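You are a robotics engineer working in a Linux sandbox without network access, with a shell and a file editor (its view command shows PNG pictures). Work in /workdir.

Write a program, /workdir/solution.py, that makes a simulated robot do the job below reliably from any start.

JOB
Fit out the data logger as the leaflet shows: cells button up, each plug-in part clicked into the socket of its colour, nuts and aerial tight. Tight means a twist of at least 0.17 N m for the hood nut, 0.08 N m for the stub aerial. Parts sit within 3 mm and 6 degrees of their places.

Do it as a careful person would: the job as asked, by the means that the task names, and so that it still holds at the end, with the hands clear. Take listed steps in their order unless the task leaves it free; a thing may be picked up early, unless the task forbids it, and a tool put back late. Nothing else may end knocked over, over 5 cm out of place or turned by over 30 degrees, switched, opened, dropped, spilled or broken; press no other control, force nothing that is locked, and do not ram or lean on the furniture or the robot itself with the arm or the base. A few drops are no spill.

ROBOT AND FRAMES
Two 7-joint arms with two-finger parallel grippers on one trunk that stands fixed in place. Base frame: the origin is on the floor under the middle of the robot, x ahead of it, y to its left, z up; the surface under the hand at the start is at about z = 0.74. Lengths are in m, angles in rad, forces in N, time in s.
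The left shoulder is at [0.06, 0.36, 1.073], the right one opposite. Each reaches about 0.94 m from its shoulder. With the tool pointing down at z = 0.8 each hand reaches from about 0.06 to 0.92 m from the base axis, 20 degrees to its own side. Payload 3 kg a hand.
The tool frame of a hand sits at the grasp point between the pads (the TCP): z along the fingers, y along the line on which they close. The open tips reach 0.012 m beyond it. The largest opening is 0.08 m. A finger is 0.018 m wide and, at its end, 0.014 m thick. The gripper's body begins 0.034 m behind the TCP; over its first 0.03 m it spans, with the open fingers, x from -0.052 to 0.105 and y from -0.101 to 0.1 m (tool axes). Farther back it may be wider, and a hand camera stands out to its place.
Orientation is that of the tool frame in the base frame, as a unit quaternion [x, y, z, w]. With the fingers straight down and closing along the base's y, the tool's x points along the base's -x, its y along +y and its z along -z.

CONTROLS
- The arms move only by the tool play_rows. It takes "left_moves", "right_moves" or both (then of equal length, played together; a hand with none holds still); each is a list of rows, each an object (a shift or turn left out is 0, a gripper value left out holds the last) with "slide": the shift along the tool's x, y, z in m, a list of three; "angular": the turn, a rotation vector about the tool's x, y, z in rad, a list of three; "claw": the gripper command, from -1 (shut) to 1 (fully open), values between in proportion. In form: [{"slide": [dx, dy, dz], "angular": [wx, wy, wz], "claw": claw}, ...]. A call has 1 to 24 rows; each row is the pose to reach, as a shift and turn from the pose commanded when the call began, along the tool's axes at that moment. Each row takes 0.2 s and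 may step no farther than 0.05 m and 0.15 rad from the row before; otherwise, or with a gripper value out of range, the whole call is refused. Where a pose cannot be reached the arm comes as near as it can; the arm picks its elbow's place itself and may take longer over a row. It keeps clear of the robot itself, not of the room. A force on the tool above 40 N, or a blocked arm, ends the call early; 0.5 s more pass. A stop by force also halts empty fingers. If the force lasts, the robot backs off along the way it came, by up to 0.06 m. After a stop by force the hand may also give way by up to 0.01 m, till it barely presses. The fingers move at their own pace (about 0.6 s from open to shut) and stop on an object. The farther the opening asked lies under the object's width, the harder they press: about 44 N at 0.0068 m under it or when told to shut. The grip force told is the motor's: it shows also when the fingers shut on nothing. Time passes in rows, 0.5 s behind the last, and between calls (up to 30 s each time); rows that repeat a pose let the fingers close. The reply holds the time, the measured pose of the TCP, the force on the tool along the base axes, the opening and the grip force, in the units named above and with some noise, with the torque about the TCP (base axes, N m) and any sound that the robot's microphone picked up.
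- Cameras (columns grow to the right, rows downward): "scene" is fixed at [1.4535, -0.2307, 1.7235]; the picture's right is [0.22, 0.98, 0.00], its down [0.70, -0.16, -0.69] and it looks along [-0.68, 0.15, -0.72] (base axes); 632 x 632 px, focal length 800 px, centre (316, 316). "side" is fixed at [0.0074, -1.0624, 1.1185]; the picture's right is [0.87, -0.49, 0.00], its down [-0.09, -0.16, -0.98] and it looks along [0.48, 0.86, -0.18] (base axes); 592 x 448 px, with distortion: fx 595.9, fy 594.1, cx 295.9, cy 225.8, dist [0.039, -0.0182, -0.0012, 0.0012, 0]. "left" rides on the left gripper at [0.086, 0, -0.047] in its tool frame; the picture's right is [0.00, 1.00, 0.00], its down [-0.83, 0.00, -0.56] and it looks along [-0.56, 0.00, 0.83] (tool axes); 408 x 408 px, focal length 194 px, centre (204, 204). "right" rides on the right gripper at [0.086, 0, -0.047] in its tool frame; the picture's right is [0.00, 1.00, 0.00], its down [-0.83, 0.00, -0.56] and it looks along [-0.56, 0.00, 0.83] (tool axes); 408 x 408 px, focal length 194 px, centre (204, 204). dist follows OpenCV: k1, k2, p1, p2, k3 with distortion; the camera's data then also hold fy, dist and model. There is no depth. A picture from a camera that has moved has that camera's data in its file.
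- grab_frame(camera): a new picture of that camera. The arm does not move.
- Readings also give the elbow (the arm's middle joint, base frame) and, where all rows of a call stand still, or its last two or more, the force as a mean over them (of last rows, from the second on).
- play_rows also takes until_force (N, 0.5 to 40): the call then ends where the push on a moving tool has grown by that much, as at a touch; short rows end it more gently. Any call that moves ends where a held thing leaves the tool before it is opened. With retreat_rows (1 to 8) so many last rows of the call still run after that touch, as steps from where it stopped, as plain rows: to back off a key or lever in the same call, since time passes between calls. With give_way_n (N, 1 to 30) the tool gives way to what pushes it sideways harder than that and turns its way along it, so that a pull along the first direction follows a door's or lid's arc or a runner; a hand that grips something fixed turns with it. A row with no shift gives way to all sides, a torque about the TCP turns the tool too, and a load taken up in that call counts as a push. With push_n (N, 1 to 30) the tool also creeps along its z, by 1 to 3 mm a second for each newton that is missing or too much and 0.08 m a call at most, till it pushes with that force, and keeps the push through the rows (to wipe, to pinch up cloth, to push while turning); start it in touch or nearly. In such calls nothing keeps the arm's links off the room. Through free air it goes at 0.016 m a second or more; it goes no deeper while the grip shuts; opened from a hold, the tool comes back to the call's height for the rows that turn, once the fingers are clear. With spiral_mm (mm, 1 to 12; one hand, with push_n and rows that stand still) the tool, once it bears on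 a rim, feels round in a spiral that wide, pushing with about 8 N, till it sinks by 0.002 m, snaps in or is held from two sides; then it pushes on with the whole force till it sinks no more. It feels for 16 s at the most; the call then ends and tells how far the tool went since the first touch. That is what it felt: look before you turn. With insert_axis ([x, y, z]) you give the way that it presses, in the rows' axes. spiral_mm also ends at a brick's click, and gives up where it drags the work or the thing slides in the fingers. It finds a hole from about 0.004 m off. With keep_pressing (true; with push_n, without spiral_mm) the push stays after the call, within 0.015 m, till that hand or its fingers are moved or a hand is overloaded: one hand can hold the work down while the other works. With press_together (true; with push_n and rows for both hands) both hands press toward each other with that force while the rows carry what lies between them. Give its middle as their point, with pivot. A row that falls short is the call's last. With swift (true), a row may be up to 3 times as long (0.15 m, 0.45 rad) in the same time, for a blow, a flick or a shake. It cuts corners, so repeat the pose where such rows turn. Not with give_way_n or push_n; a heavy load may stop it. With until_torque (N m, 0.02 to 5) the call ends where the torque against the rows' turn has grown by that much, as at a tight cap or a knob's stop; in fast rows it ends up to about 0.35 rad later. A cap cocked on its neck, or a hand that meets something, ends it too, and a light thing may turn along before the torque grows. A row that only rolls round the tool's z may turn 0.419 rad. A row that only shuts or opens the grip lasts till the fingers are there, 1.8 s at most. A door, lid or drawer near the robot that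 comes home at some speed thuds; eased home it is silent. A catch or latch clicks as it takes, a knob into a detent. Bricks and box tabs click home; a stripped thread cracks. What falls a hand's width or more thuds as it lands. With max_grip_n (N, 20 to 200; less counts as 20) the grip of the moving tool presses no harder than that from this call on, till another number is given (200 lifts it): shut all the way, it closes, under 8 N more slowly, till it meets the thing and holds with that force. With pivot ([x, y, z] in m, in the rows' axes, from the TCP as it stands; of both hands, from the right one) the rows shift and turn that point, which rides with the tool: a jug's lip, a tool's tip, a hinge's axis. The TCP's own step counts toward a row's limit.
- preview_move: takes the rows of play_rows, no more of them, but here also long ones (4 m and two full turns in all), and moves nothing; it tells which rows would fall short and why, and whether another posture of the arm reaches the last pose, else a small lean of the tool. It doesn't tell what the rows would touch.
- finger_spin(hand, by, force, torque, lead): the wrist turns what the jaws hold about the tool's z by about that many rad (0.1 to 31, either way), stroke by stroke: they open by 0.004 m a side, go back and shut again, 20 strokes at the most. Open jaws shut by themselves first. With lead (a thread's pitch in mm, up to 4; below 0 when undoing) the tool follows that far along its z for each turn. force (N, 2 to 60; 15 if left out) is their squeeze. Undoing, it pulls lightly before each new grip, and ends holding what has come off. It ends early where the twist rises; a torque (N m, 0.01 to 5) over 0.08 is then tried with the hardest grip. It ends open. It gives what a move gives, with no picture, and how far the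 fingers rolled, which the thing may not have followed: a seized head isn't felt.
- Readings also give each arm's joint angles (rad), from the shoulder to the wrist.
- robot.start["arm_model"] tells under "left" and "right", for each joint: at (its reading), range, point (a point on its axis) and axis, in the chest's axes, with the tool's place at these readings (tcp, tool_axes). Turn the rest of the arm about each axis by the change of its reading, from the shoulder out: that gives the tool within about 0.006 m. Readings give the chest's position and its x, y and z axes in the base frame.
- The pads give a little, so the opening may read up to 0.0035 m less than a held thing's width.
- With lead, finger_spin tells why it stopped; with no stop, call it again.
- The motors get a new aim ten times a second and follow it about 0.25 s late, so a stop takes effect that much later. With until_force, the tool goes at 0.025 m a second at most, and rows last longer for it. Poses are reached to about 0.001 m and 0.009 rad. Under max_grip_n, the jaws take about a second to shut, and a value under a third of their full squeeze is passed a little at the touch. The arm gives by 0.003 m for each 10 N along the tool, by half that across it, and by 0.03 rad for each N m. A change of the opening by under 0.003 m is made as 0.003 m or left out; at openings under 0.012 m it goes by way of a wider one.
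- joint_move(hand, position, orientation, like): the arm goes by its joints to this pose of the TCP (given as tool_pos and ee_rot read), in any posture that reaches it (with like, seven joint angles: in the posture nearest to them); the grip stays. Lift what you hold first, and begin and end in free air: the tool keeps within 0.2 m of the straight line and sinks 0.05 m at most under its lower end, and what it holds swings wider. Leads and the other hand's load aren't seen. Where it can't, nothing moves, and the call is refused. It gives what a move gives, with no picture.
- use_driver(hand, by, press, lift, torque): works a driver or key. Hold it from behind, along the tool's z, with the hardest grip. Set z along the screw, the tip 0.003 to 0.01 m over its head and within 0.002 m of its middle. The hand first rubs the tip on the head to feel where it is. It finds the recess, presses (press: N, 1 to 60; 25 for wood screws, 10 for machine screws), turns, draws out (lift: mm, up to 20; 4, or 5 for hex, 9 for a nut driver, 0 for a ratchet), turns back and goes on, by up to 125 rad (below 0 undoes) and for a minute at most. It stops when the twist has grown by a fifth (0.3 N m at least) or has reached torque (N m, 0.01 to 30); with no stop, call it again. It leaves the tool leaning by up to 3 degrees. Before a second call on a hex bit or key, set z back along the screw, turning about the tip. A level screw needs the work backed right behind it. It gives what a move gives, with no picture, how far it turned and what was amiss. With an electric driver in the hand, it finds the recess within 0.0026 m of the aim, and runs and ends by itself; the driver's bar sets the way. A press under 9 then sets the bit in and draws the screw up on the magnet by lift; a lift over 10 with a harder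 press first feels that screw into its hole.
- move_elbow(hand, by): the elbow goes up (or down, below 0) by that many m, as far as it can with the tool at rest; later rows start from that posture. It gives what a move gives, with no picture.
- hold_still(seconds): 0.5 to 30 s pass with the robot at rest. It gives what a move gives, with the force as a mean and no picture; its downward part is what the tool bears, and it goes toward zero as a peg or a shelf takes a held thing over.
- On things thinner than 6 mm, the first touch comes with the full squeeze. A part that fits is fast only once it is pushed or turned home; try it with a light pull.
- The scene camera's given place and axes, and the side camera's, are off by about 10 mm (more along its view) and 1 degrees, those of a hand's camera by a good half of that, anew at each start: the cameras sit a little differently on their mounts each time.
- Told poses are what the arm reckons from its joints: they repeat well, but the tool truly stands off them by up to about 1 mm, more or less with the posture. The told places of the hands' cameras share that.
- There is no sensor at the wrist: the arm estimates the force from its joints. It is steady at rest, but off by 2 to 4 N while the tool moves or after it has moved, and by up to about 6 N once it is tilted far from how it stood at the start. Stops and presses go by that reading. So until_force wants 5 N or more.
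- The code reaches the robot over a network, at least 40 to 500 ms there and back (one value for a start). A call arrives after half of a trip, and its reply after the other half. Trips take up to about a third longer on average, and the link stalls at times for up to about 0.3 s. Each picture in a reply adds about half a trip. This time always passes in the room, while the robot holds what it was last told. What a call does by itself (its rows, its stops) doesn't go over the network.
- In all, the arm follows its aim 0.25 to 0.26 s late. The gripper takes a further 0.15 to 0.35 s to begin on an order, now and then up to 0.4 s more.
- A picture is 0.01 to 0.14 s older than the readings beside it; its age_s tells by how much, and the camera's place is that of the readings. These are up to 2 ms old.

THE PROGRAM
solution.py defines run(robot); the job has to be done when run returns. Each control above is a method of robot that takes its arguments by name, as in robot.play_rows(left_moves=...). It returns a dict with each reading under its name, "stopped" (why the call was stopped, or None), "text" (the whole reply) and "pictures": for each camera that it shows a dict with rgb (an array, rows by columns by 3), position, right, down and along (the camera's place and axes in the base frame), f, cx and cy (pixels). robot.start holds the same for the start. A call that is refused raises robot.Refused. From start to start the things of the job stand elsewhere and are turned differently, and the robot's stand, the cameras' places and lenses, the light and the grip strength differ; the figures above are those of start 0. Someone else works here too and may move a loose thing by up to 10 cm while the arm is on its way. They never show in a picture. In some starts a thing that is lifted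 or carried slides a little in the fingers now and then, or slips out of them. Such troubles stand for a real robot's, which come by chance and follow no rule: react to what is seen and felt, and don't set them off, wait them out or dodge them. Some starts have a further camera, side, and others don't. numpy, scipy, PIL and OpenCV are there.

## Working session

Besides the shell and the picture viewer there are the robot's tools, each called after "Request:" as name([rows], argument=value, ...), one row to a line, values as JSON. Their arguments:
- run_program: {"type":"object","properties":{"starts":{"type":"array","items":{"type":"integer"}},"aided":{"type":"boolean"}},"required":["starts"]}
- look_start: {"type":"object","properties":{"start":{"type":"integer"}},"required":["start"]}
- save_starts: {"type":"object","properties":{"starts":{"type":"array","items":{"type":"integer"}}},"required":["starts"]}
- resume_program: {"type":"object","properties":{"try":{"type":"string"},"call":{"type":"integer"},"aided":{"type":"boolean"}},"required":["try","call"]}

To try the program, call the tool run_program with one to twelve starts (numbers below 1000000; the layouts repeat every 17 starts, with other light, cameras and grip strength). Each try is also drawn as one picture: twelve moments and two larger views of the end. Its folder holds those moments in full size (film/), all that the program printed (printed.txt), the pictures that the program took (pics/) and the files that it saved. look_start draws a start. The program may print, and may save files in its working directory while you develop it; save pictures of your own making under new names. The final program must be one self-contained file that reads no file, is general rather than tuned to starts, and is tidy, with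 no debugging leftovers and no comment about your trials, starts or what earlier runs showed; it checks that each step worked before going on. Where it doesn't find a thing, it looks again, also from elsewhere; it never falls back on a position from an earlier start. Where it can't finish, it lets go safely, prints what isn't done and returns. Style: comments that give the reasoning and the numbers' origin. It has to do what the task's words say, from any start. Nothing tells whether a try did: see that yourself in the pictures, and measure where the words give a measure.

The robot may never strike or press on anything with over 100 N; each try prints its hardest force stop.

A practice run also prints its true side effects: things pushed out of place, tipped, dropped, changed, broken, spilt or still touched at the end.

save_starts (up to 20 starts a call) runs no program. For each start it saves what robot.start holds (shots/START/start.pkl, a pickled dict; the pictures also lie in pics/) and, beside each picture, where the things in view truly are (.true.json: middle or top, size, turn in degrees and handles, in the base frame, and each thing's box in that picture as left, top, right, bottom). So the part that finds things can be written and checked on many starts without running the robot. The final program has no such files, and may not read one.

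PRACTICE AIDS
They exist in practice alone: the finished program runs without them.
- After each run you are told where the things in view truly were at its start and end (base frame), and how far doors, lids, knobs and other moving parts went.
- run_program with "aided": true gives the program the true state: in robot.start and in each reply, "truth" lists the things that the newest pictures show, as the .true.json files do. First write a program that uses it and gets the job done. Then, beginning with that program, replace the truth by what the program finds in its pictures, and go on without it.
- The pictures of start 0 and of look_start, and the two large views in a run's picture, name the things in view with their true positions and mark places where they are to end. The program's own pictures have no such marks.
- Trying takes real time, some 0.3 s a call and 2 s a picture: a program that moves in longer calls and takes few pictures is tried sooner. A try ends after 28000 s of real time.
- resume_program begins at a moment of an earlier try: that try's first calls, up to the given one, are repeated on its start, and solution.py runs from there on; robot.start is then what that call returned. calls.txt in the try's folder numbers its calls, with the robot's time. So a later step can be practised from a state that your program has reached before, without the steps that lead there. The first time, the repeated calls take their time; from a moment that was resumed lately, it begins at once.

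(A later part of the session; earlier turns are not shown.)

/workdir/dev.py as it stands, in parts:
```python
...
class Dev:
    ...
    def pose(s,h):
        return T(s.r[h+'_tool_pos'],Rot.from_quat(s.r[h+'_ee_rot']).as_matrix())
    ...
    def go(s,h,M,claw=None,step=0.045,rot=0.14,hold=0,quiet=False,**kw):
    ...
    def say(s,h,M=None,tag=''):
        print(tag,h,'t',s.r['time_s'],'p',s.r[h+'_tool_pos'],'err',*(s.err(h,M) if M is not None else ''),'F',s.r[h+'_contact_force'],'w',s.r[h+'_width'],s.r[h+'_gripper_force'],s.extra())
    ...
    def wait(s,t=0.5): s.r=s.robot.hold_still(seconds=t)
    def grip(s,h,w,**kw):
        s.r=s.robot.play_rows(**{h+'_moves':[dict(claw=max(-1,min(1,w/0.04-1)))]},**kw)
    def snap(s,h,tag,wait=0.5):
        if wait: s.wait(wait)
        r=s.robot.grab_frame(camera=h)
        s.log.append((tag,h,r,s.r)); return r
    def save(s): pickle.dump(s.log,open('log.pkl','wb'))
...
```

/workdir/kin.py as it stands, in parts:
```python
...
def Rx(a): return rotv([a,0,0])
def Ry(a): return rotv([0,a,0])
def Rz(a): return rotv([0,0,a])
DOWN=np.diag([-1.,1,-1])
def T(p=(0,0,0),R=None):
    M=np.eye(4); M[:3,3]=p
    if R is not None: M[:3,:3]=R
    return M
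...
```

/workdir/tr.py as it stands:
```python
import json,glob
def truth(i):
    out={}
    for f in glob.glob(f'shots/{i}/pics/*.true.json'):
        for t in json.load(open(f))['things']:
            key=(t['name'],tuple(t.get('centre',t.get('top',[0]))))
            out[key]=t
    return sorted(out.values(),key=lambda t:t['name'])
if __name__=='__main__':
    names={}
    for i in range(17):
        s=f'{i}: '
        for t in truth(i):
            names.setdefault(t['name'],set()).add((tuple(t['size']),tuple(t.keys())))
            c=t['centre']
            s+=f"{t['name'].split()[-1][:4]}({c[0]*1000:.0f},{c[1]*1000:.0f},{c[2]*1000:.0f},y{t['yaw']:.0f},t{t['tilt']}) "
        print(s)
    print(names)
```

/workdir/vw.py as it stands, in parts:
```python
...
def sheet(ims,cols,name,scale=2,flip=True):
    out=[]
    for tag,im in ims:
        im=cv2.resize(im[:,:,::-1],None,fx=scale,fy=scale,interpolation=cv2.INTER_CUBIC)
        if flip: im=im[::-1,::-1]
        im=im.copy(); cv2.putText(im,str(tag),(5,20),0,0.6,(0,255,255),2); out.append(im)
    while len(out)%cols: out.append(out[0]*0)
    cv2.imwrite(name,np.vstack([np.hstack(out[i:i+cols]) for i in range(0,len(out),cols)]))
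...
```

View /workdir/start0/pics/000_scene.png

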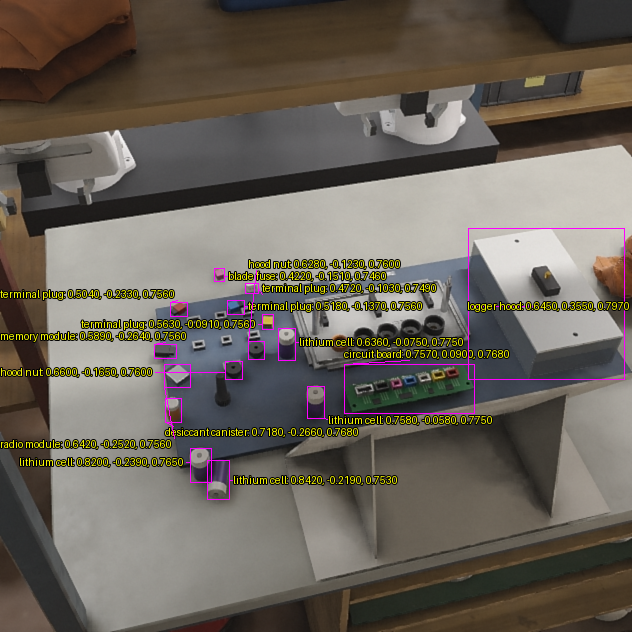

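```bash
cd /workdir; cat solution.py; python tr.py | cut -c1-900; ls v runs/005_start0 runs/005_start0/*; cat runs/005_start0/calls.txt | head -20
```

```text
import sys; sys.path.insert(0,'/workdir')
from dev import *
def run(robot):
    d=Dev(robot)
    def P(x,y,z,yaw=0,pitch=0,roll=0): return T([x,y,z],Rx(roll)@Rz(yaw)@Ry(pitch)@DOWN)
    H=np.pi/2
    def still(h,**kw):
        d.r=robot.play_rows(**{h+'_moves':[{}]*kw.pop('n',3)},**kw); d.cmd[h]=d.pose(h); d.say(h,None,'still '+str(d.r['stopped']))
    def tru(name,h):
        r=d.snap(h,name,0)
        print([(t['centre'],t['yaw'],t['tilt']) for t in r['truth'] if name in t['name']])
    def g(h,M,**k): d.go(h,M,quiet=True,**k)
    # board
    g('left',P(0.72,0.093,0.90,-H),claw=-0.3); g('left',P(0.751,0.093,0.83,-H)); d.go('left',P(0.751,0.093,0.777,-H),step=0.01)
    d.grip('left',0,max_grip_n=40); d.say('left',None,'grip')
    g('left',P(0.751,0.093,0.86,-H),step=0.02); tru('board','left')
    g('left',P(0.572,0.093,0.86,-H)); g('left',P(0.572,0.093,0.80,-H),step=0.02); tru('board','left')
    d.go('left',P(0.572,0.093,0.778,-H),step=0.002,until_force=6); tru('board','left')
    d.grip('left',0.025); g('left',P(0.572,0.093,0.9,-H),step=0.02); tru('board','left')
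    g('left',P(0.45,0.25,0.95))
    # cell
    g('right',P(0.636,-0.075,0.9,H),claw=0.1); d.go('right',P(0.636,-0.075,0.797,H),step=0.015)
    d.grip('right',0,max_grip_n=40); d.say('right',None,'grip')
    g('right',P(0.636,-0.075,0.90,H),step=0.02); tru('cell','right')
    g('right',P(0.646,0.0515,0.90,H)); d.go('right',P(0.646,0.0515,0.825,H),step=0.02)
    still('right',push_n=15,spiral_mm=4); tru('cell','right')
    d.grip('right',0.04); g('right',P(0.646,0.05,0.9,H),step=0.02); tru('cell','right')
    # red plug
    a=np.array([np.cos(2.1166),np.sin(2.1166),0]); c=np.array([0.504,-0.233,0.756])
    p=c-a*(0.004+0.0095); yaw=2.1166
    g('right',P(p[0],p[1],0.9,yaw),claw=-0.4); d.go('right',P(p[0],p[1],0.78,yaw),step=0.03); d.go('right',P(p[0],p[1],0.7635,yaw),step=0.005)
    d.snap('right','pre'); d.grip('right',0,max_grip_n=30); d.say('right',None,'grip'); d.snap('right','post')
    g('right',P(p[0],p[1],0.88,yaw),step=0.02); tru('plug','right')
    ML=P(0.42,0.0,0.86,0,0,-np.pi/4); MR=P(0.42,0,0.86,H,0,np.pi/4)
    MR[:3,3]=ML[:3,3]+0.0245*ML[:3,2]-0.0075*MR[:3,2]
    g('left',ML@T([0,0,-0.06]),claw=-0.4); d.go('right',MR); tru('plug','left')
    d.go('left',ML,step=0.01); d.snap('left','h1'); d.snap('right','h1r',0)
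    d.grip('left',0,max_grip_n=60); d.say('left',None,'grip'); d.say('right')
    d.grip('right',0.025); g('right',MR@T([0.02,0,-0.02]),step=0.01); d.snap('left','h2'); d.snap('right','h2r',0); tru('plug','left')
    g('right',P(0.42,-0.25,0.95,H))
    g('left',P(0.5,0.1,0.9,-H)); g('left',P(0.572,0.162,0.88,-H)); d.go('left',P(0.572,0.162,0.810,-H),step=0.02); d.wait(); tru('plug','left')
    still('left',push_n=25,spiral_mm=3); tru('plug','left')
    d.grip('left',0.025); g('left',P(0.572,0.162,0.88,-H),step=0.02); tru('plug','left')
    d.save()
0: fuse(422,-151,746,y101,t90) boar(757,90,768,y-90,t0) cani(718,-266,768,y144,t0) nut(628,-123,760,y-1,t0) nut(660,-165,760,y41,t0) cell(758,-58,775,y-147,t0) cell(636,-75,775,y53,t0) cell(842,-219,753,y-106,t90) cell(820,-239,765,y60,t0) hood(645,355,797,y0,t0) modu(589,-264,756,y-16,t90) modu(642,-252,756,y122,t90) plug(504,-233,756,y-149,t90) plug(563,-91,756,y73,t90) plug(472,-103,749,y100,t59) plug(518,-137,756,y14,t90) 
1: fuse(465,-142,746,y17,t90) boar(757,90,768,y-90,t0) cani(681,-144,768,y91,t0) nut(734,-90,760,y-63,t0) nut(643,-232,760,y148,t0) cell(702,250,775,y-5,t0) cell(783,-42,775,y-134,t0) cell(848,-168,765,y-34,t0) cell(677,-286,765,y-130,t0) hood(645,355,797,y0,t0) modu(497,-288,746,y-57,t90) modu(671,-93,756,y-72,t90) plug(594,-318,746,y123,t90) plug(515,-83,756,y109,t90) plug(551,-149,756,y15,t90) plug(472,-99,746,y-26,t90) 
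2: fuse(462,-196,746,y-179,t90) boar(807,90,768,y-90,t0) cani(734,-143,768,y155,t0) nut(780,-252,760,y-18,t0) nut(697,-215,760,y-158,t0) cell(815,-75,775,y-90,t0) cell(815,-130,775,y-90,t0) cell(886,-162,765,y-160,t0) cell(875,-283,765,y30,t0) hood(700,327,797,y5,t0) modu(519,-238,746,y-39,t90) modu(692,-118,756,y-13,t90) plug(598,-336,746,y-6,t90) plug(549,-173,756,y153,t90) plug(634,-86,756,y-113,t90) plug(587,-88,756,y-180,t90) 
3: fuse(412,-289,746,y-21,t90) boar(757,-10,768,y-90,t0) cani(673,-350,768,y107,t0) nut(667,-223,760,y78,t0) nut(650,-295,760,y-84,t0) cell(786,-158,775,y-178,t0) cell(639,-179,775,y-116,t0) cell(859,-288,765,y-99,t0) cell(791,-362,775,y86,t0) hood(645,255,797,y0,t0) modu(620,-365,756,y-125,t90) modu(717,-355,756,y102,t90) plug(499,-357,756,y-2,t90) plug(548,-181,756,y-134,t90) plug(414,-215,746,y-107,t90) plug(488,-208,756,y-144,t90) 
4: fuse(543,-89,756,y-179,t90) boar(757,90,768,y-90,t0) cani(679,-196,768,y-114,t0) nut(692,-102,760,y-137,t0) nut(720,-227,760,y-179,t0) cell(785,-135,775,y-104,t0) cell(632,-74,775,y67,t0) cell(765,-185,775,y-90,t0) cell(802,-261,775,y-88,t0) hood(705,398,796,y-2,t4) modu(568,-294,746,y143,t90) modu(697,-152,756,y-63,t90) plug(504,-221,756,y-12,t90) plug(558,-129,756,y100,t90) plug(590,-120,763,y-90,t0) plug(468,-114,746,y-48,t90) 
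5: fuse(563,-101,756,y-45,t90) boar(757,90,768,y-90,t0) cani(705,-240,768,y-90,t0) nut(640,-206,760,y148,t0) nut(643,-118,760,y0,t0) cell(783,-39,775,y-149,t0) cell(765,-130,775,y-90,t0) cell(855,-188,765,y63,t0) cell(747,-206,775,y76,t0) hood(661,358,797,y-6,t0) modu(389,-252,746,y168,t90) modu(711,-101,756,y106,t90) plug(647,-285,746,y-78,t90) plug(507,-182,756,y-139,t90) plug(579,-181,756,y85,t90) plug(466,-112,746,y-7,t90) 
6: fuse(518,-276,751,y-107,t180) boar(807,-10,768,y-90,t0) cani(778,-229,768,y5,t0) nut(688,-202,760,y-36,t0) nut(700,-324,760,y101,t0) cell(838,-153,775,y-40,t0) cell(815,-230,775,y-90,t0) cell(889,-272,765,y-61,t0) cell(778,-384,765,y-12,t0) hood(695,255,797,y0,t0) modu(452,-403,746,y-125,t90) modu(732,-200,756,y96,t90) plug(651,-352,756,y-55,t90) plug(536,-230,756,y46,t90) plug(634,-177,756,y-141,t90) plug(540,-196,756,y158,t90) 
7: fuse(589,-229,756,y-82,t90) boar(757,-60,768,y-90,t0) cani(723,-453,750,y-178,t90) nut(707,-264,760,y-143,t0) nut(663,-259,760,y159,t0) cell(775,-210,775,y92,t0) cell(766,-261,775,y-76,t0) cell(755,-321,775,y-6,t0) cell(670,-458,753,y3,t90) hood(645,205,797,y0,t0) modu(461,-426,746,y136,t90) modu(653,-352,756,y-78,t90) plug(554,-381,756,y-67,t90) plug(524,-239,756,y12,t90) plug(552,-272,756,y167,t90) plug(571,-309,756,y158,t90) 
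8: fuse(547,-177,756,y47,t90) boar(757,-10,768,y-90,t0) cani(633,-325,768,y120,t0) nut(644,-244,760,y45,t0) nut(705,-240,760,y-90,t0) cell(793,-181,775,y-109,t0) cell(765,-230,775,y-90,t0) cell(820,-262,765,y-32,t0) cell(808,-406,753,y-173,t90) hood(645,255,797,y0,t0) modu(615,-421,746,y-10,t90) modu(648,-207,756,y7,t90) plug(442,-308,746,y21,t90) plug(388,-201,746,y150,t90) plug(590,-220,763,y-90,t0) plug(500,-293,756,y19,t90) 
9: fuse(489,-218,756,y89,t90) boar(757,40,768,y-90,t0) cani(727,-344,750,y176,t90) nut(667,-211,760,y-96,t0) nut(737,-229,760,y-71,t0) cell(765,-125,775,y-90,t0) cell(765,-180,775,y-90,t0) cell(820,-237,765,y-91,t0) cell(777,-316,775,y152,t0) hood(639,365,797,y-179,t0) modu(511,-341,749,y156,t90) modu(669,-148,756,y67,t90) plug(604,-385,746,y-100,t90) plug(567,-135,756,y26,t90) plug(500,-147,756,y-132,t90) plug(408,-218,746,y19,t90) 
10: fuse(558,-88,756,y0,t90) boar(807,90,768,y-90,t0) cani(773,-245,768,y86,t0) nut(714,-265,760,y167,t0) nut(732,-181,760,y30,t0) cell(801,-49,775,y-1,t0) cell(736,-69,775,y-79,t0) cell(874,-165,765,y-134,t0) cell(844,-312,753,y-8,t90) hood(685,322,797,y175,t0) modu(611,-281,746,y-72,t90) modu(681,-119,756,y-35,t90) plug(518,-279,746,y45,t90) plug(540,-165,756,y-91,t90) plug(640,-120,763,y-90,t0) plug(615,-117,756,y-81,t90) 
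11: fuse(510,-77,756,y70,t90) boar(757,90,768,y-90,t0) cani(719,-144,768,y-74,t0) nut(705,-85,760,y-90,t0) nut(667,-98,760,y80,t0) cell(761,-39,775,y65,t0) cell(765,-130,775,y-90,t0) cell(846,-175,765,y-135,t0) cell(802,-284,765,y70,t0) hood(674,389,797,y-3,t0) modu(567,-267,756,y-64,t90) modu(628,-277,753,y-115,t79) plug(401,-222,746,y64,t90) plug(561,-137,756,y-173,t90) plug(544,-96,756,y-103,t90) plug(507,-110,756,y-174,t90) 
12: fuse(467,-140,746,y-174,t90) boar(857,40,768,y-90,t0) cani(758,-165,768,y-74,t0) nut(804,-252,760,y50,t0) nut(793,-298,760,y-121,t0) cell(790,-117,775,y175,t0) cell(865,-180,775,y-90,t0) cell(846,-238,775,y2,t0) cell(880,-307,775,y-87,t0) hood(745,305,797,y0,t0) modu(656,-386,746,y-106,t90) modu(741,-250,756,y-15,t90) plug(618,-280,756,y93,t90) plug(664,-134,756,y49,t90) plug(663,-176,756,y58,t90) plug(497,-179,746,y72,t90) 
13: fuse(517,-181,746,y65,t90) boar(807,-10,768,y-90,t0) cani(762,-365,768,y-176,t0) nut(690,-415,750,y47,t180) nut(756,-275,760,y-21,t0) cell(780,-183,775,y153,t0) cell(677,-173,775,y171,t0) cell(880,-269,765,y124,t0) cell(822,-387,765,y72,t0) hood(695,255,797,y0,t0) modu(439,-360,746,y64,t90) modu(700,-325,756,y140,t90) plug(601,-435,746,y18,t90) plug(570,-195,756,y160,t90) plug(635,-178,756,y-168,t90) plug(460,-179,746,y86,t90) 
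14: fuse(538,-218,746,y-99,t90) boar(857,40,768,y-90,t0) cani(785,-289,768,y-150,t0) nut(827,-304,760,y-56,t0) nut(741,-172,760,y-25,t0) cell(878,-104,775,y-65,t0) cell(817,-91,775,y5,t0) cell(852,-228,775,y-26,t0) cell(940,-335,753,y81,t90) hood(745,305,797,y0,t0) modu(667,-276,756,y171,t90) modu(739,-287,756,y-4,t90) plug(695,-305,756,y23,t90) plug(600,-216,756,y-90,t90) plug(663,-203,756,y106,t90) plug(589,-174,756,y100,t90) 
15: fuse(393,-96,746,y-3,t90) boar(807,90,768,y-90,t0) cani(688,-196,768,y-118,t0) nut(755,-85,760,y-90,t0) nut(742,-165,760,y90,t0) cell(803,-53,775,y-162,t0) cell(815,-130,775,y-90,t0) cell(897,-201,753,y78,t90) cell(741,-289,765,y90,t0) hood(695,355,797,y0,t0) modu(615,-216,756,y-86,t90) modu(681,-276,754,y-27,t110) plug(506,-335,746,y-171,t90) plug(599,-181,756,y5,t90) plug(569,-170,756,y3,t90) plug(465,-82,746,y-16,t90) 
16: fuse(487,-230,756,y115,t90) boar(757,-10,768,y-90,t0) cani(726,-254,768,y134,t0) nut(705,-185,760,y-90,t0) nut(647,-331,760,y33,t0) cell(718,129,775,y-87,t0) cell(648,-180,775,y121,t0) cell(832,-256,765,y166,t0) cell(784,-387,765,y86,t0) hood(645,255,797,y0,t0) modu(535,-344,756,y-22,t90) modu(674,-227,756,y-75,t90) plug(607,-357,756,y-141,t90) plug(488,-187,756,y-36,t90) plug(519,-238,756,y60,t90) plug(417,-179,746,y81,t90) 
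{'blade fuse': {((0.013, 0.012, 0.022), ('name', 'centre', 'size', 'yaw', 'tilt', 'foot_top_z', 'box')), ((0.013, 0.012, 0.022), ('name', 'centre', 'size', 'yaw', 'tilt', 'foot_top_z'))}, 'circuit board': {((0.194, 0.05, 0.011), ('name', 'centre', 'size', 'yaw', 'tilt', 'foot_top_z', 'box'))}, 'desiccant canister': {((0.02, 0.02, 0.036), ('name', 'centre', 'size', 'yaw', 'tilt', 'foot_top_z')), ((0.02, 0.02, 0.036), ('name', 'centre', 'size', 'yaw', 'tilt', 'foot_top_z', 'box'))}, 'hood nut': {((0.023, 0.023, 0.02), ('name', 'centre', 'size', 'yaw', 'tilt', 'foot_top_z')), ((0.023, 0.023, 0.02), ('name', 'centre', 'size', 'yaw', 'tilt', 'foot_top_z', 'box'))}, 'lithium cell': {((0.026, 0.026, 0.05), ('name', 'centre', 'size', 'yaw', 'tilt', 'foot_top_z', 'box')), ((0.026, 0.026, 0.05), ('name', 'centre', 'size', 'yaw', 'tilt', 'foot_top_z'))}, 'logger hood': {((0.26, 0.144, 0.094), ('nam
runs/005_start0/calls.txt
runs/005_start0/film.png
runs/005_start0/log.pkl
runs/005_start0/printed.txt
runs/005_start0/solution.py

runs/005_start0:
calls.txt
film
film.png
log.pkl
pics
printed.txt
solution.py

runs/005_start0/film:
00_0s.png
01_6s.png
02_19s.png
03_26s.png
04_32s.png
05_38s.png
06_50s.png
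07_55s.png
08_62s.png
09_67s.png
10_88s.png
11_92s.png

runs/005_start0/pics:
000_left.json
000_left.png
000_right.json
000_right.png
000_scene.json
000_scene.png
000_side.json
000_side.png
007_left.json
007_left.png
011_left.json
011_left.png
013_left.json
013_left.png
017_left.json
017_left.png
025_right.json
025_right.png
030_right.json
030_right.png
033_right.json
033_right.png
040_right.json
040_right.png
043_right.json
043_right.png
046_right.json
046_right.png
049_left.json
049_left.png
053_left.json
053_left.png
054_right.json
054_right.png
060_left.json
060_left.png
061_right.json
061_right.png
062_left.json
062_left.png
069_left.json
069_left.png
072_left.json
072_left.png
075_left.json
075_left.png

v:
a.png
b.png
c.png
scenes0.png
scenes1.png
scenes2.png
1 3.0 s play_rows
2 4.3 s play_rows
3 6.2 s play_rows
4 7.5 s play_rows
5 9.2 s play_rows
6 9.4 s grab_frame
7 11.2 s play_rows
8 12.5 s play_rows
9 12.7 s grab_frame
10 15.6 s play_rows
11 15.8 s grab_frame
12 17.2 s play_rows
13 19.2 s play_rows
14 19.4 s grab_frame
15 22.7 s play_rows
16 25.8 s play_rows
17 27.9 s play_rows
18 29.9 s play_rows
19 31.8 s play_rows
20 32.0 s grab_frame
```

```bash
cd /workdir; python -c "
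import pickle,vw
L=pickle.load(open('runs/004_start0/log.pkl','rb'))
print([(l[0],l[1]) for l in L])
ims=[(l[0],l[2]['pictures'][l[1]]['rgb']) for l in L if l[0].startswith('R')][:6]
vw.sheet(ims,3,'v/a.png',scale=1.6)
L=pickle.load(open('runs/005_start0/log.pkl','rb'))
ims=[(l[0],l[2]['pictures'][l[1]]['rgb']) for l in L if l[0] in('pre','post','h1','h1r','h2','h2r')][:6]
vw.sheet(ims,3,'v/b.png',scale=1.6)
"
```

```text
[('L0', 'left'), ('L1', 'left'), ('L2', 'left'), ('L3', 'left'), ('L4', 'left'), ('L5', 'left'), ('L6', 'left'), ('L7', 'left'), ('L8', 'left'), ('L9', 'left'), ('L10', 'left'), ('L11', 'left'), ('L12', 'left'), ('L13', 'left'), ('L14', 'left'), ('L15', 'left'), ('L16', 'left'), ('L17', 'left'), ('Lw0.04', 'left'), ('Lw0.012', 'left'), ('Lw0', 'left'), ('R0', 'right'), ('R1', 'right'), ('R2', 'right'), ('R3', 'right'), ('R4', 'right'), ('R5', 'right'), ('R6', 'right'), ('R7', 'right'), ('R8', 'right'), ('R9', 'right'), ('R10', 'right'), ('R11', 'right'), ('R12', 'right'), ('Rw0.04', 'right'), ('Rw0.012', 'right'), ('Rw0', 'right'), ('V0l', 'left'), ('V0r', 'right'), ('V0s', 'side'), ('V0sc', 'scene'), ('V0.08l', 'left'), ('V0.08r', 'right'), ('V0.05l', 'left'), ('V0.05r', 'right'), ('V0.03l', 'left'), ('V0.03r', 'right'), ('V0.015l', 'left'), ('V0.015r', 'right'), ('V0.0l', 'left'), ('V0.0r', 'right'), ('V1s', 'side'), ('V1sc', 'scene')]
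```

View /workdir/v/a.png

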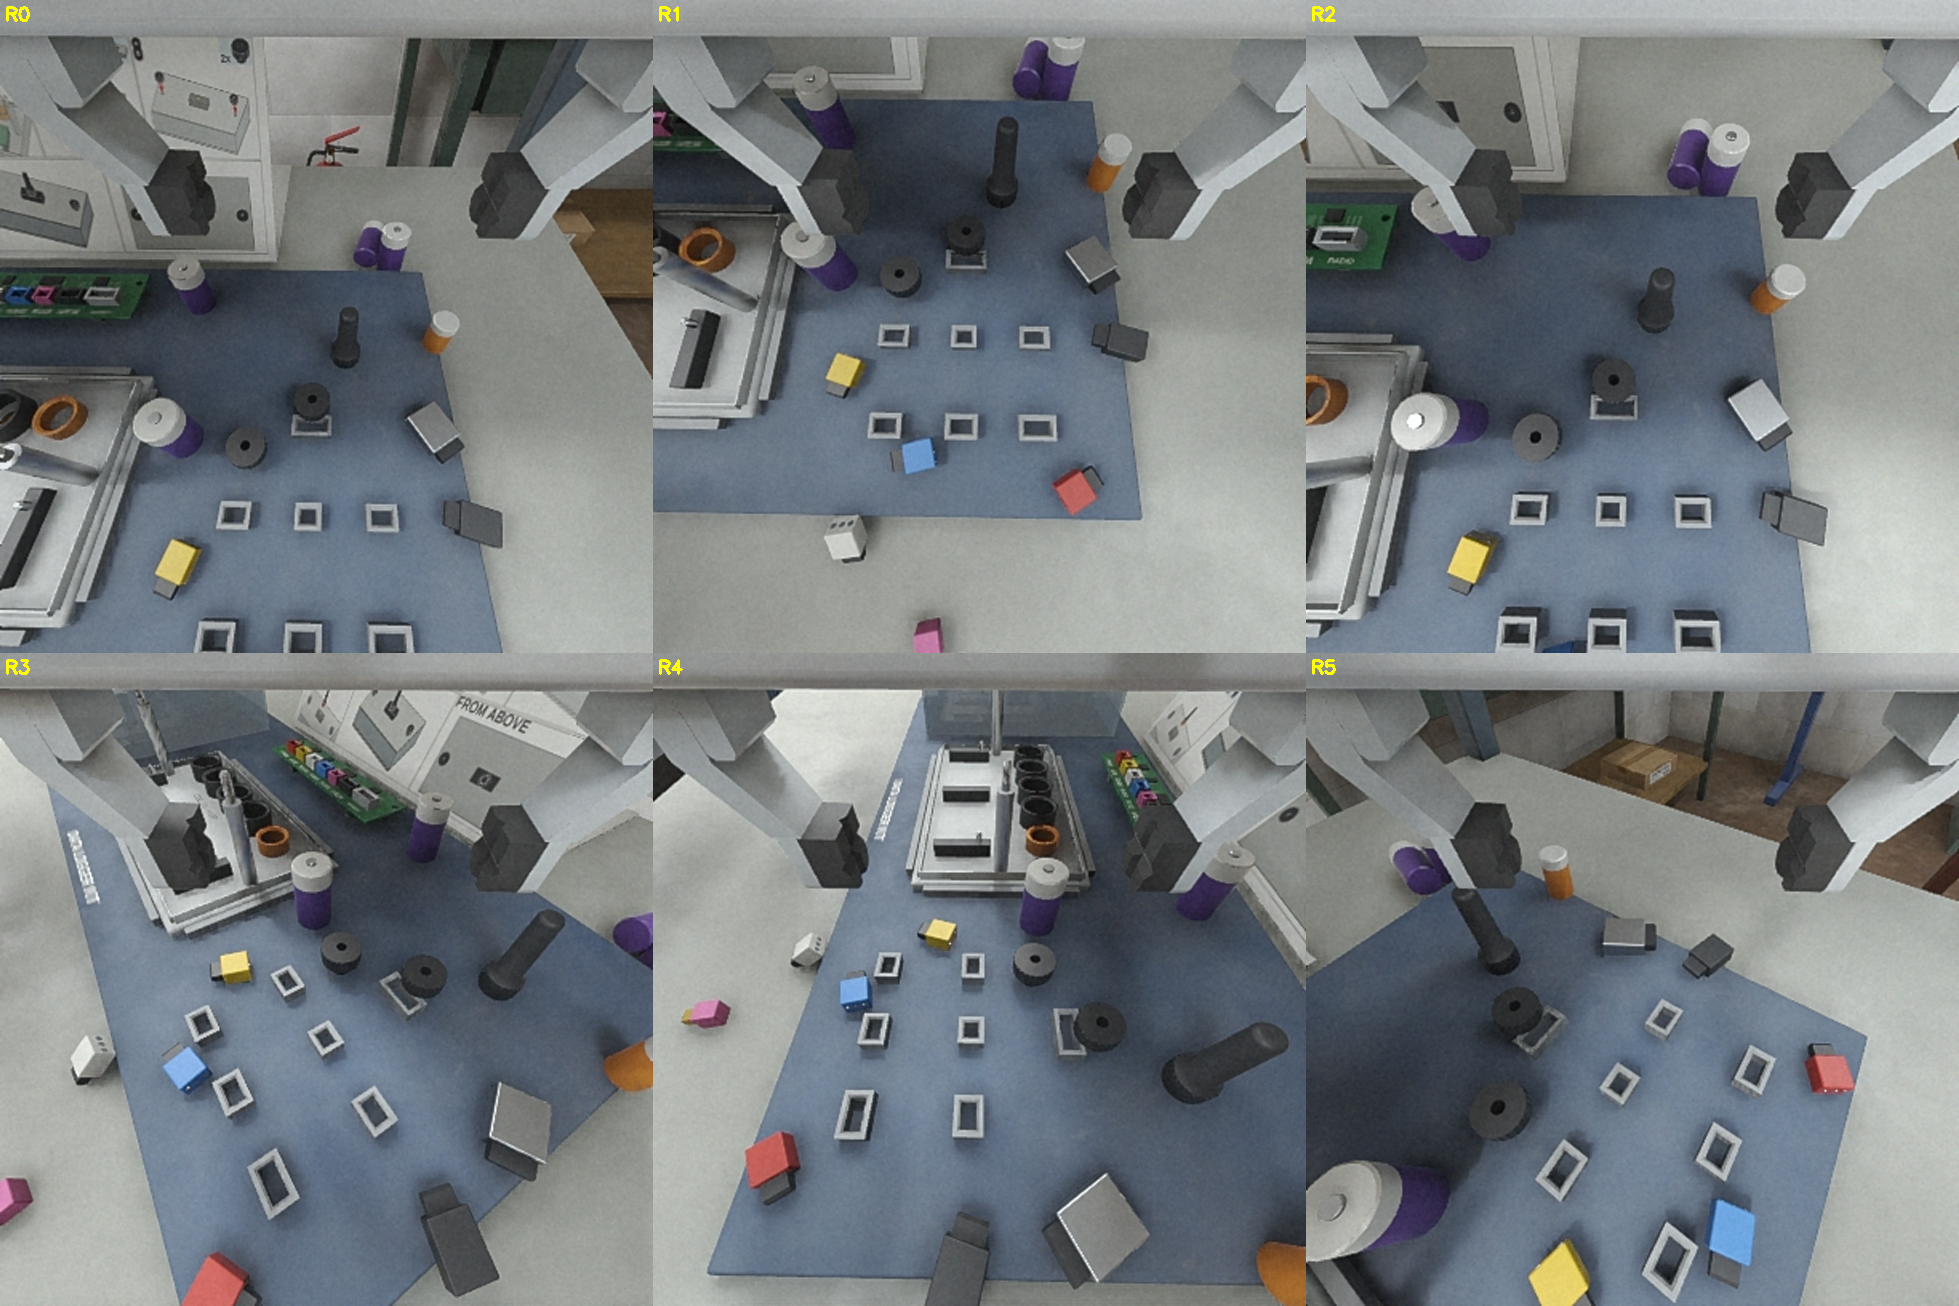

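View /workdir/v/b.png

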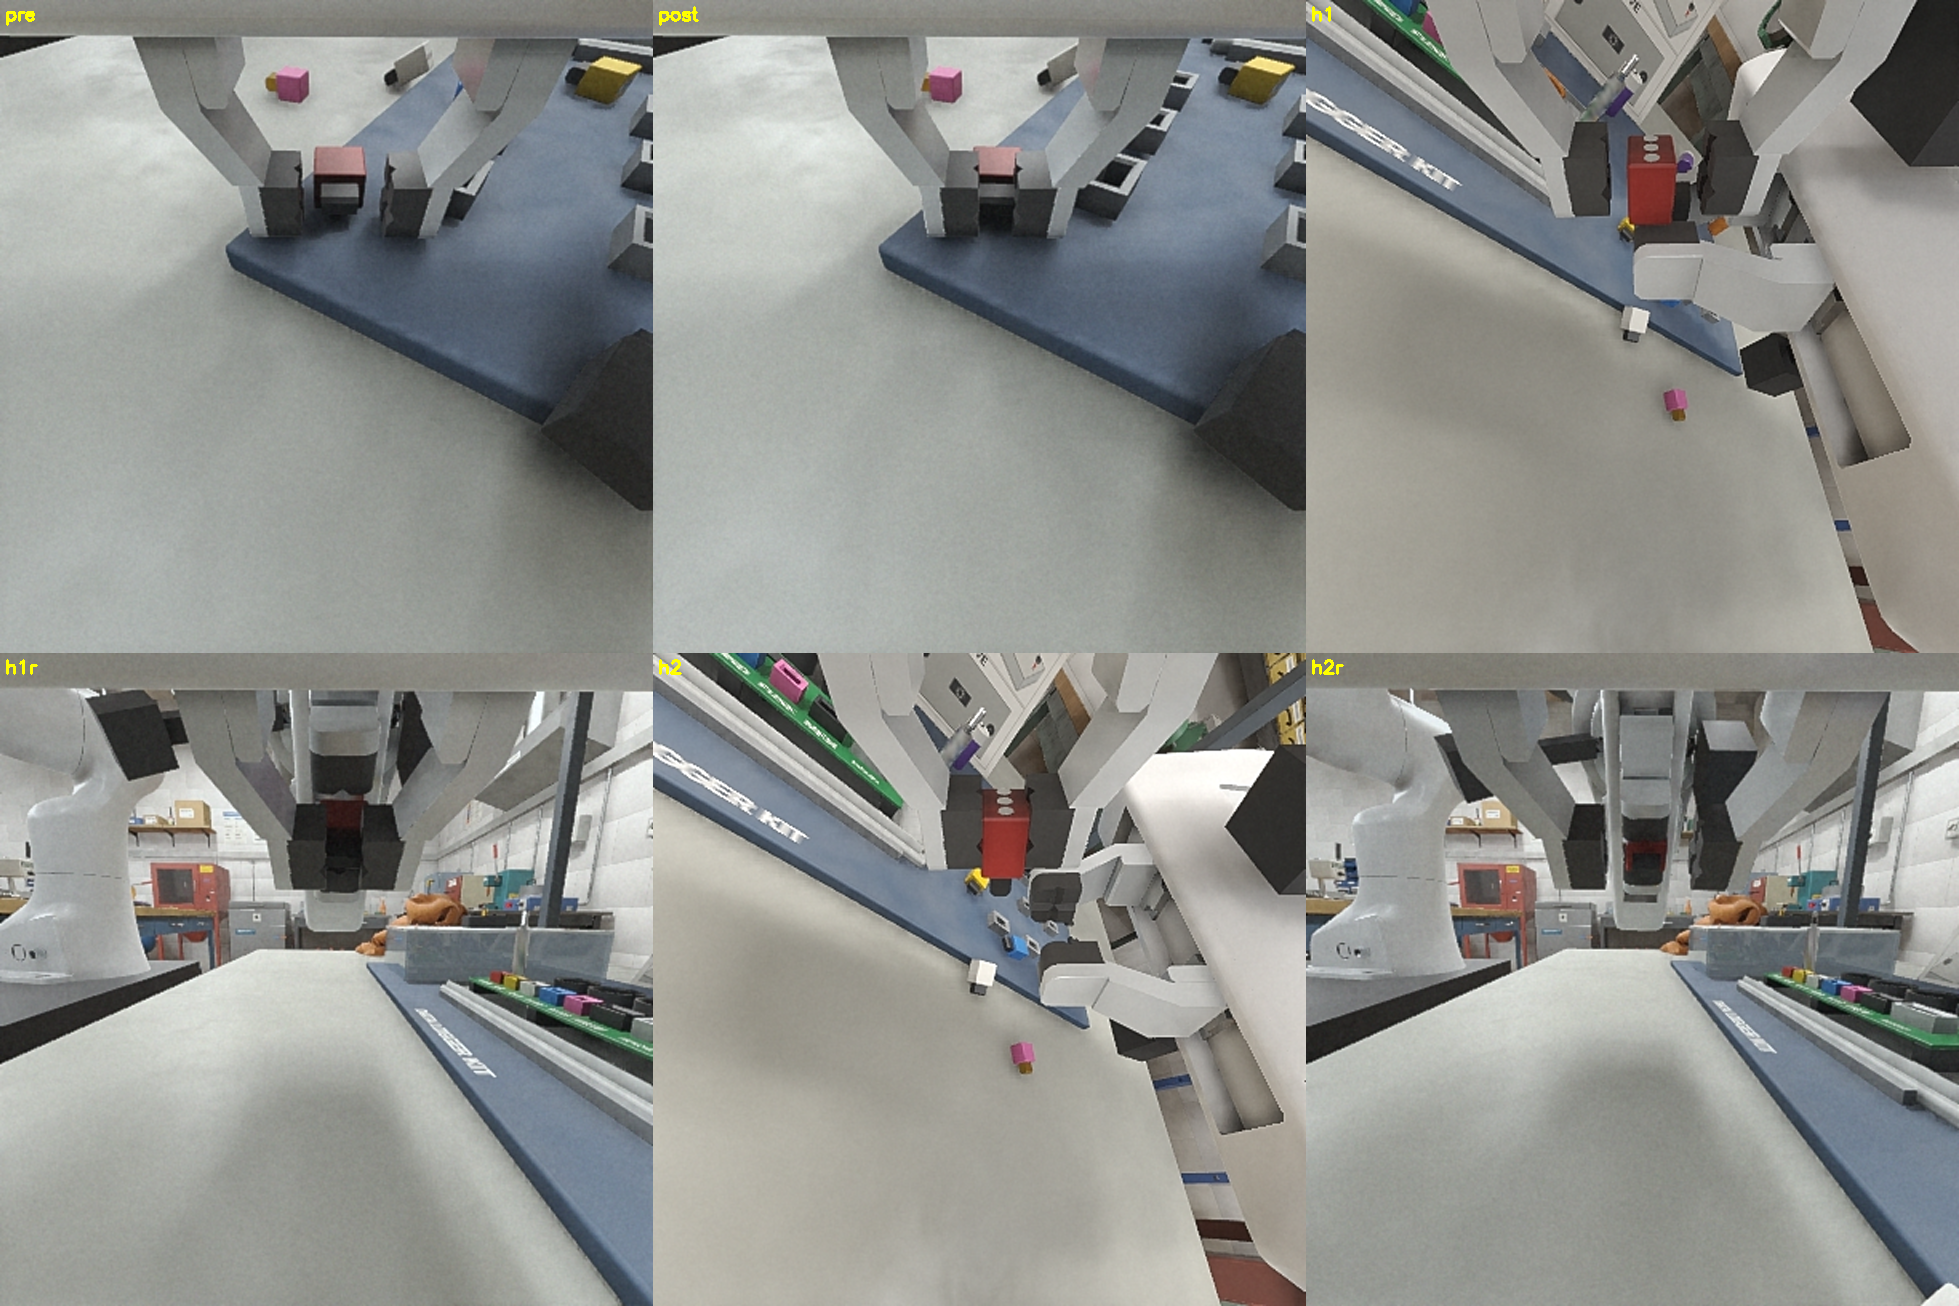

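```bash
cd /workdir; tail -3 runs/005_start0/calls.txt; cat > solution.py <<'EOF'
import sys; sys.path.insert(0,'/workdir')
from dev import *
def run(robot):
    d=Dev(robot)
    def P(x,y,z,yaw=0,pitch=0,roll=0): return T([x,y,z],Rx(roll)@Rz(yaw)@Ry(pitch)@DOWN)
    H=np.pi/2
    def still(h,**kw):
        d.r=robot.play_rows(**{h+'_moves':[{}]*kw.pop('n',3)},**kw); d.cmd[h]=d.pose(h); d.say(h,None,'still')
    def tru(name,h):
        r=d.snap(h,name,0)
        print([(t['centre'],t['yaw'],t['tilt']) for t in r['truth'] if name in t['name']])
    def g(h,M,**k): d.go(h,M,quiet=True,**k)
    def spin(h,**k):
        d.r=robot.finger_spin(hand=h,**k); d.cmd[h]=d.pose(h); d.say(h,None,'spin'); print(d.r[h+'_ee_rot'],d.r[h+'_wrist_torque'])
    # hood
    g('left',P(0.6,0.25,0.95,-H/2),claw=0.2); g('left',P(0.645,0.355,0.90,0)); d.go('left',P(0.645,0.355,0.829,0),step=0.015)
    d.snap('left','hood0'); d.grip('left',0,max_grip_n=70); d.say('left',None,'grip')
    d.go('left',P(0.645,0.355,0.935,0),step=0.02); tru('hood','left')
    g('left',P(0.61,0.25,0.935,-H/2),rot=0.08,step=0.03);g('left',P(0.61,0.09,0.935,-H),rot=0.08,step=0.03); d.wait(); tru('hood','left')
    d.go('left',P(0.61,0.09,0.862,-H),step=0.01);d.wait();  tru('hood','left')
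    d.go('left',P(0.61,0.09,0.825,-H),step=0.002,until_force=8);d.wait();  tru('hood','left')
    d.grip('left',0.045); g('left',P(0.61,0.09,0.92,-H),step=0.02); tru('hood','left')
    g('left',P(0.45,0.3,0.97,-H))
    # nut
    g('right',P(0.628,-0.123,0.92,0),claw=0.1); d.go('right',P(0.628,-0.123,0.85,0)); 
    g('right',P(0.628,-0.123,0.85,H)); d.go('right',P(0.628,-0.123,0.770,H),step=0.015)
    d.grip('right',0,max_grip_n=40); d.say('right',None,'grip')
    g('right',P(0.628,-0.123,0.90,H),step=0.02); d.wait(); tru('nut','right')
    g('right',P(0.61,-0.021,0.90,H)); d.go('right',P(0.61,-0.021,0.861,H),step=0.015); d.wait(); tru('nut','right')
    still('right',push_n=8,spiral_mm=3); tru('nut','right')
    spin('right',by=12,force=20,torque=0.25,lead=1.0); tru('nut','right')
    spin('right',by=25,force=20,torque=0.25,lead=1.0); tru('nut','right')
    d.save()
EOF
```

```text
60 89.6 s play_rows
61 91.3 s play_rows
62 91.5 s grab_frame
```

Request:
resume_program(try="runs/005_start0", call=61, aided=true)

```text
start 0: the program ran to its end; ended at 265 s after 40 calls; force stops 0; side effects: none; picture: runs/006_start0/film.png
truly, at the start (base frame, m): lithium cell middle [0.758, -0.058, 0.775], turned -147.0 degrees; lithium cell middle [0.636, -0.075, 0.775], turned 53.0 degrees; lithium cell middle [0.842, -0.219, 0.753], turned -106.0 degrees; lithium cell middle [0.82, -0.239, 0.765], turned 60.0 degrees; desiccant canister middle [0.718, -0.266, 0.768], turned 144.0 degrees; circuit board middle [0.757, 0.09, 0.768], turned -90.0 degrees; logger hood middle [0.645, 0.355, 0.797], turned 0.0 degrees; terminal plug middle [0.504, -0.233, 0.756], turned -149.0 degrees; terminal plug middle [0.563, -0.091, 0.756], turned 73.0 degrees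; terminal plug middle [0.472, -0.103, 0.749], turned 100.0 degrees; terminal plug middle [0.518, -0.137, 0.756], turned 14.0 degrees; blade fuse middle [0.422, -0.151, 0.746], turned 101.0 degrees; memory module middle [0.589, -0.264, 0.756], turned -16.0 degrees; radio module middle [0.642, -0.252, 0.756], turned 122.0 degrees; hood nut middle [0.628, -0.123, 0.76], turned -1.0 degrees; hood nut middle [0.66, -0.165, 0.76], turned 41.0 degrees
truly, at the end (base frame, m): lithium cell middle [0.758, -0.058, 0.775], turned -147.0 degrees; lithium cell middle [0.645, 0.05, 0.784], turned 53.0 degrees; lithium cell middle [0.842, -0.219, 0.753], turned -106.0 degrees; lithium cell middle [0.82, -0.239, 0.765], turned 60.0 degrees; desiccant canister middle [0.718, -0.266, 0.768], turned 144.0 degrees; circuit board middle [0.577, 0.089, 0.776], turned -90.0 degrees; logger hood middle [0.61, 0.09, 0.805], turned -90.0 degrees; terminal plug middle [0.571, 0.161, 0.786], turned 89.0 degrees; terminal plug middle [0.563, -0.091, 0.756], turned 73.0 degrees; terminal plug middle [0.471, -0.103, 0.749], turned 100.0 degrees; terminal plug middle [0.518, -0.137, 0.756], turned 14.0 degrees; blade fuse middle [0.422, -0.151, 0.746], turned 101.0 degrees; memory module middle [0.589, -0.264, 0.756], turned -16.0 degrees; radio module middle [0.642, -0.252, 0.756], turned 122.0 degrees; hood nut middle [0.609, -0.021, 0.835], turned 171.0 degrees; hood nut middle [0.66, -0.165, 0.76], turned 41.0 degrees
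3547, 0.8304] err F [-0.5, 1.3, 1.0] w 0.026 44.1 []
 left t 102.2 p [0.645, 0.3548, 0.9366] err [ 0.  -0.2  1.6] [ 8.  2. -4.] F [0.7, 0.0, -5.8] w 0.026 44.0 []
[([0.644, 0.355, 0.903], 0.0, 0), ([0.628, -0.123, 0.76], -1.0, 0), ([0.66, -0.165, 0.76], 41.0, 0)]
[([0.61, 0.091, 0.902], -90.0, 0), ([0.628, -0.123, 0.76], -1.0, 0), ([0.66, -0.165, 0.76], 41.0, 0)]
 left t 111.8 p [0.6103, 0.0899, 0.8626] err [ 0.3 -0.1  0.6] [ 4. -1. -3.] F [0.2, -0.7, -4.9] w 0.026 44.0 []
[([0.61, 0.091, 0.828], -90.0, 0), ([0.628, -0.123, 0.76], -1.0, 0), ([0.66, -0.165, 0.76], 41.0, 0)]
STOP stopped in row 14 (left hand): the force on the tool changed by as much as was asked; the commanded pose now lies on the row's line, as far along as the tool got
 left t 116.9 p [0.6102, 0.0893, 0.8407] err [ 0.2 -0.7 15.7] [ 3.  0. -0.] F [-0.2, -1.9, -5.3] w 0.026 44.3 ["stopped in row 14 (left hand): the force on the tool changed by as much as was asked; the commanded pose now lies on the row's line, as far along as the tool got"]
[([0.61, 0.09, 0.808], -90.0, 0), ([0.628, -0.123, 0.76], -1.0, 0), ([0.66, -0.165, 0.76], 41.0, 0)]
[([0.61, 0.091, 0.805], -90.0, 0), ([0.628, -0.123, 0.76], -1.0, 0), ([0.66, -0.165, 0.76], 41.0, 0)]
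 right t 128.4 p [0.6275, -0.1234, 0.8489] err [-0.5 -0.4 -1.1] [ 2.  4. -4.] F [0.5, -0.9, 0.4] w 0.0439 0.0 []
 right t 133.4 p [0.6289, -0.1232, 0.7708] err [ 0.9 -0.2  0.8] [-3.  6.  3.] F [0.3, 1.4, 4.5] w 0.0442 0.1 []
grip right t 134.7 p [0.6262, -0.1227, 0.7707] err F [-1.2, 0.4, 5.7] w 0.0225 43.6 []
[([0.628, -0.123, 0.889], 0.0, 2), ([0.66, -0.165, 0.76], 41.0, 0)]
 right t 141.0 p [0.6098, -0.0206, 0.8605] err [-0.2  0.4 -0.5] [-1.  1.  3.] F [-0.1, 0.3, 0.5] w 0.0225 43.9 []
[([0.61, -0.021, 0.85], 0.0, 1), ([0.66, -0.165, 0.76], 41.0, 0)]
still right t 160.2 p [0.6098, -0.0211, 0.8502] err F [2.1, -3.4, 12.3] w 0.0223 44.3 ['the right tool went since the first touch: [-0.0005, -0.0004, -0.0002]']
[([0.609, -0.022, 0.84], -1.0, 0), ([0.66, -0.165, 0.76], 41.0, 0)]
spin right t 201.5 p [0.6095, -0.0217, 0.8477] err F [2.5, 0.7, 1.8] w 0.0359 0.1 ['fingers rolled: 12.008', 'strokes: 5']
[0.485, 0.874, 0.006, -0.006] [-0.04, 0.31, 0.18]
[([0.609, -0.021, 0.838], 34.0, 0), ([0.66, -0.165, 0.76], 41.0, 0)]
spin right t 264.5 p [0.6099, -0.0221, 0.8465] err F [0.4, 0.9, 2.2] w 0.0359 0.1 ['fingers rolled: 16.406', 'strokes: 6']
[0.759, 0.651, 0.002, -0.01] [-0.04, -0.01, 0.11]
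[([0.609, -0.021, 0.835], 171.0, 0), ([0.66, -0.165, 0.76], 41.0, 0)]
```

View /workdir/runs/006_start0/film.png

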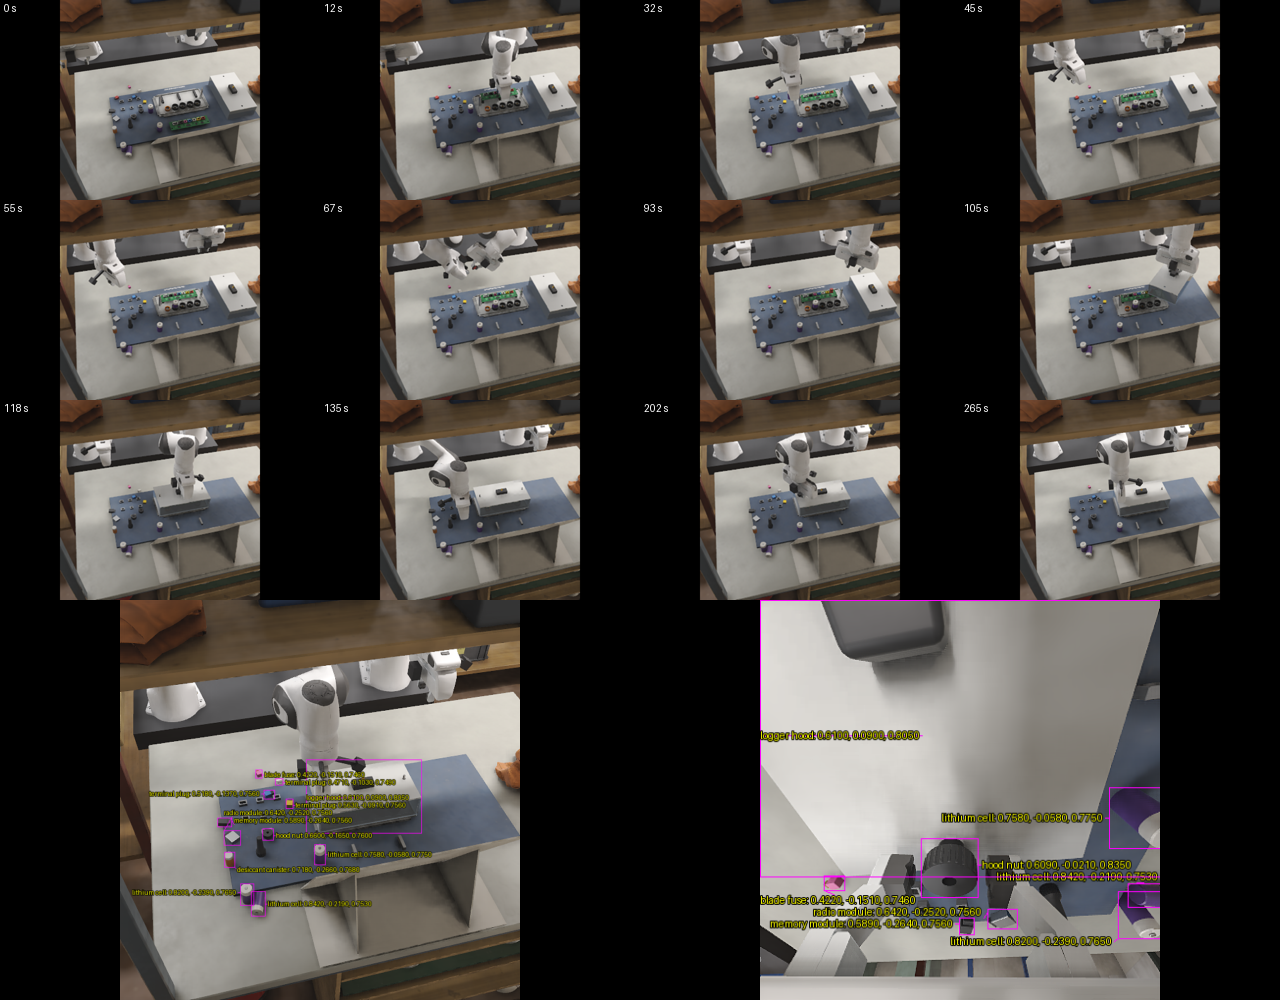

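```bash
cd /workdir; python -c "
import pickle,vw
L=pickle.load(open('runs/006_start0/log.pkl','rb'))
print(L[-1][3]['text']); print(L[-1][3].keys())
ims=[(l[0],l[2]['pictures'][l[1]]['rgb']) for l in L]
vw.sheet(ims,4,'v/a.png',scale=1.2)
"
```

```text
time_s: 264.5
left_tool_pos: [0.4513, 0.3004, 0.9715]
left_ee_rot: [0.707, 0.707, 0.001, 0.0]
left_contact_force: [0.2, -0.2, -0.7]
left_mean force: [0.25, -0.15, -0.65]
left_wrist_torque: [0.15, -0.03, -0.09]
left_width: 0.0449
left_gripper_force: 0.1
left_joint angles: [0.349, -0.314, -0.206, 2.686, -0.094, 0.764, -1.349]
left_elbow: [0.0462, 0.3828, 1.3979]
right_tool_pos: [0.6099, -0.0221, 0.8465]
right_ee_rot: [0.759, 0.651, 0.002, -0.01]
right_contact_force: [0.4, 0.9, 2.2]
right_mean force: [0.37, 0.81, 2.15]
right_wrist_torque: [-0.04, -0.01, 0.11]
right_width: 0.0359
right_gripper_force: 0.1
right_joint angles: [0.838, 0.616, -0.312, 1.834, 0.298, 0.737, 2.08]
right_elbow: [0.2439, -0.194, 1.2861]
chest position: [-0.0, 0.0, 1.073]
chest axes: [[1.0, 0.0, 0.0], [0.0, 1.0, 0.0], [0.0, 0.0, 1.0]]
fingers rolled: 16.406
strokes: 6
dict_keys(['stopped', 'text', 'time_s', 'left_tool_pos', 'left_ee_rot', 'left_contact_force', 'left_mean force', 'left_wrist_torque', 'left_width', 'left_gripper_force', 'left_joint angles', 'left_elbow', 'right_tool_pos', 'right_ee_rot', 'right_contact_force', 'right_mean force', 'right_wrist_torque', 'right_width', 'right_gripper_force', 'right_joint angles', 'right_elbow', 'chest position', 'chest axes', 'fingers rolled', 'strokes', 'truth', 'pictures'])
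```

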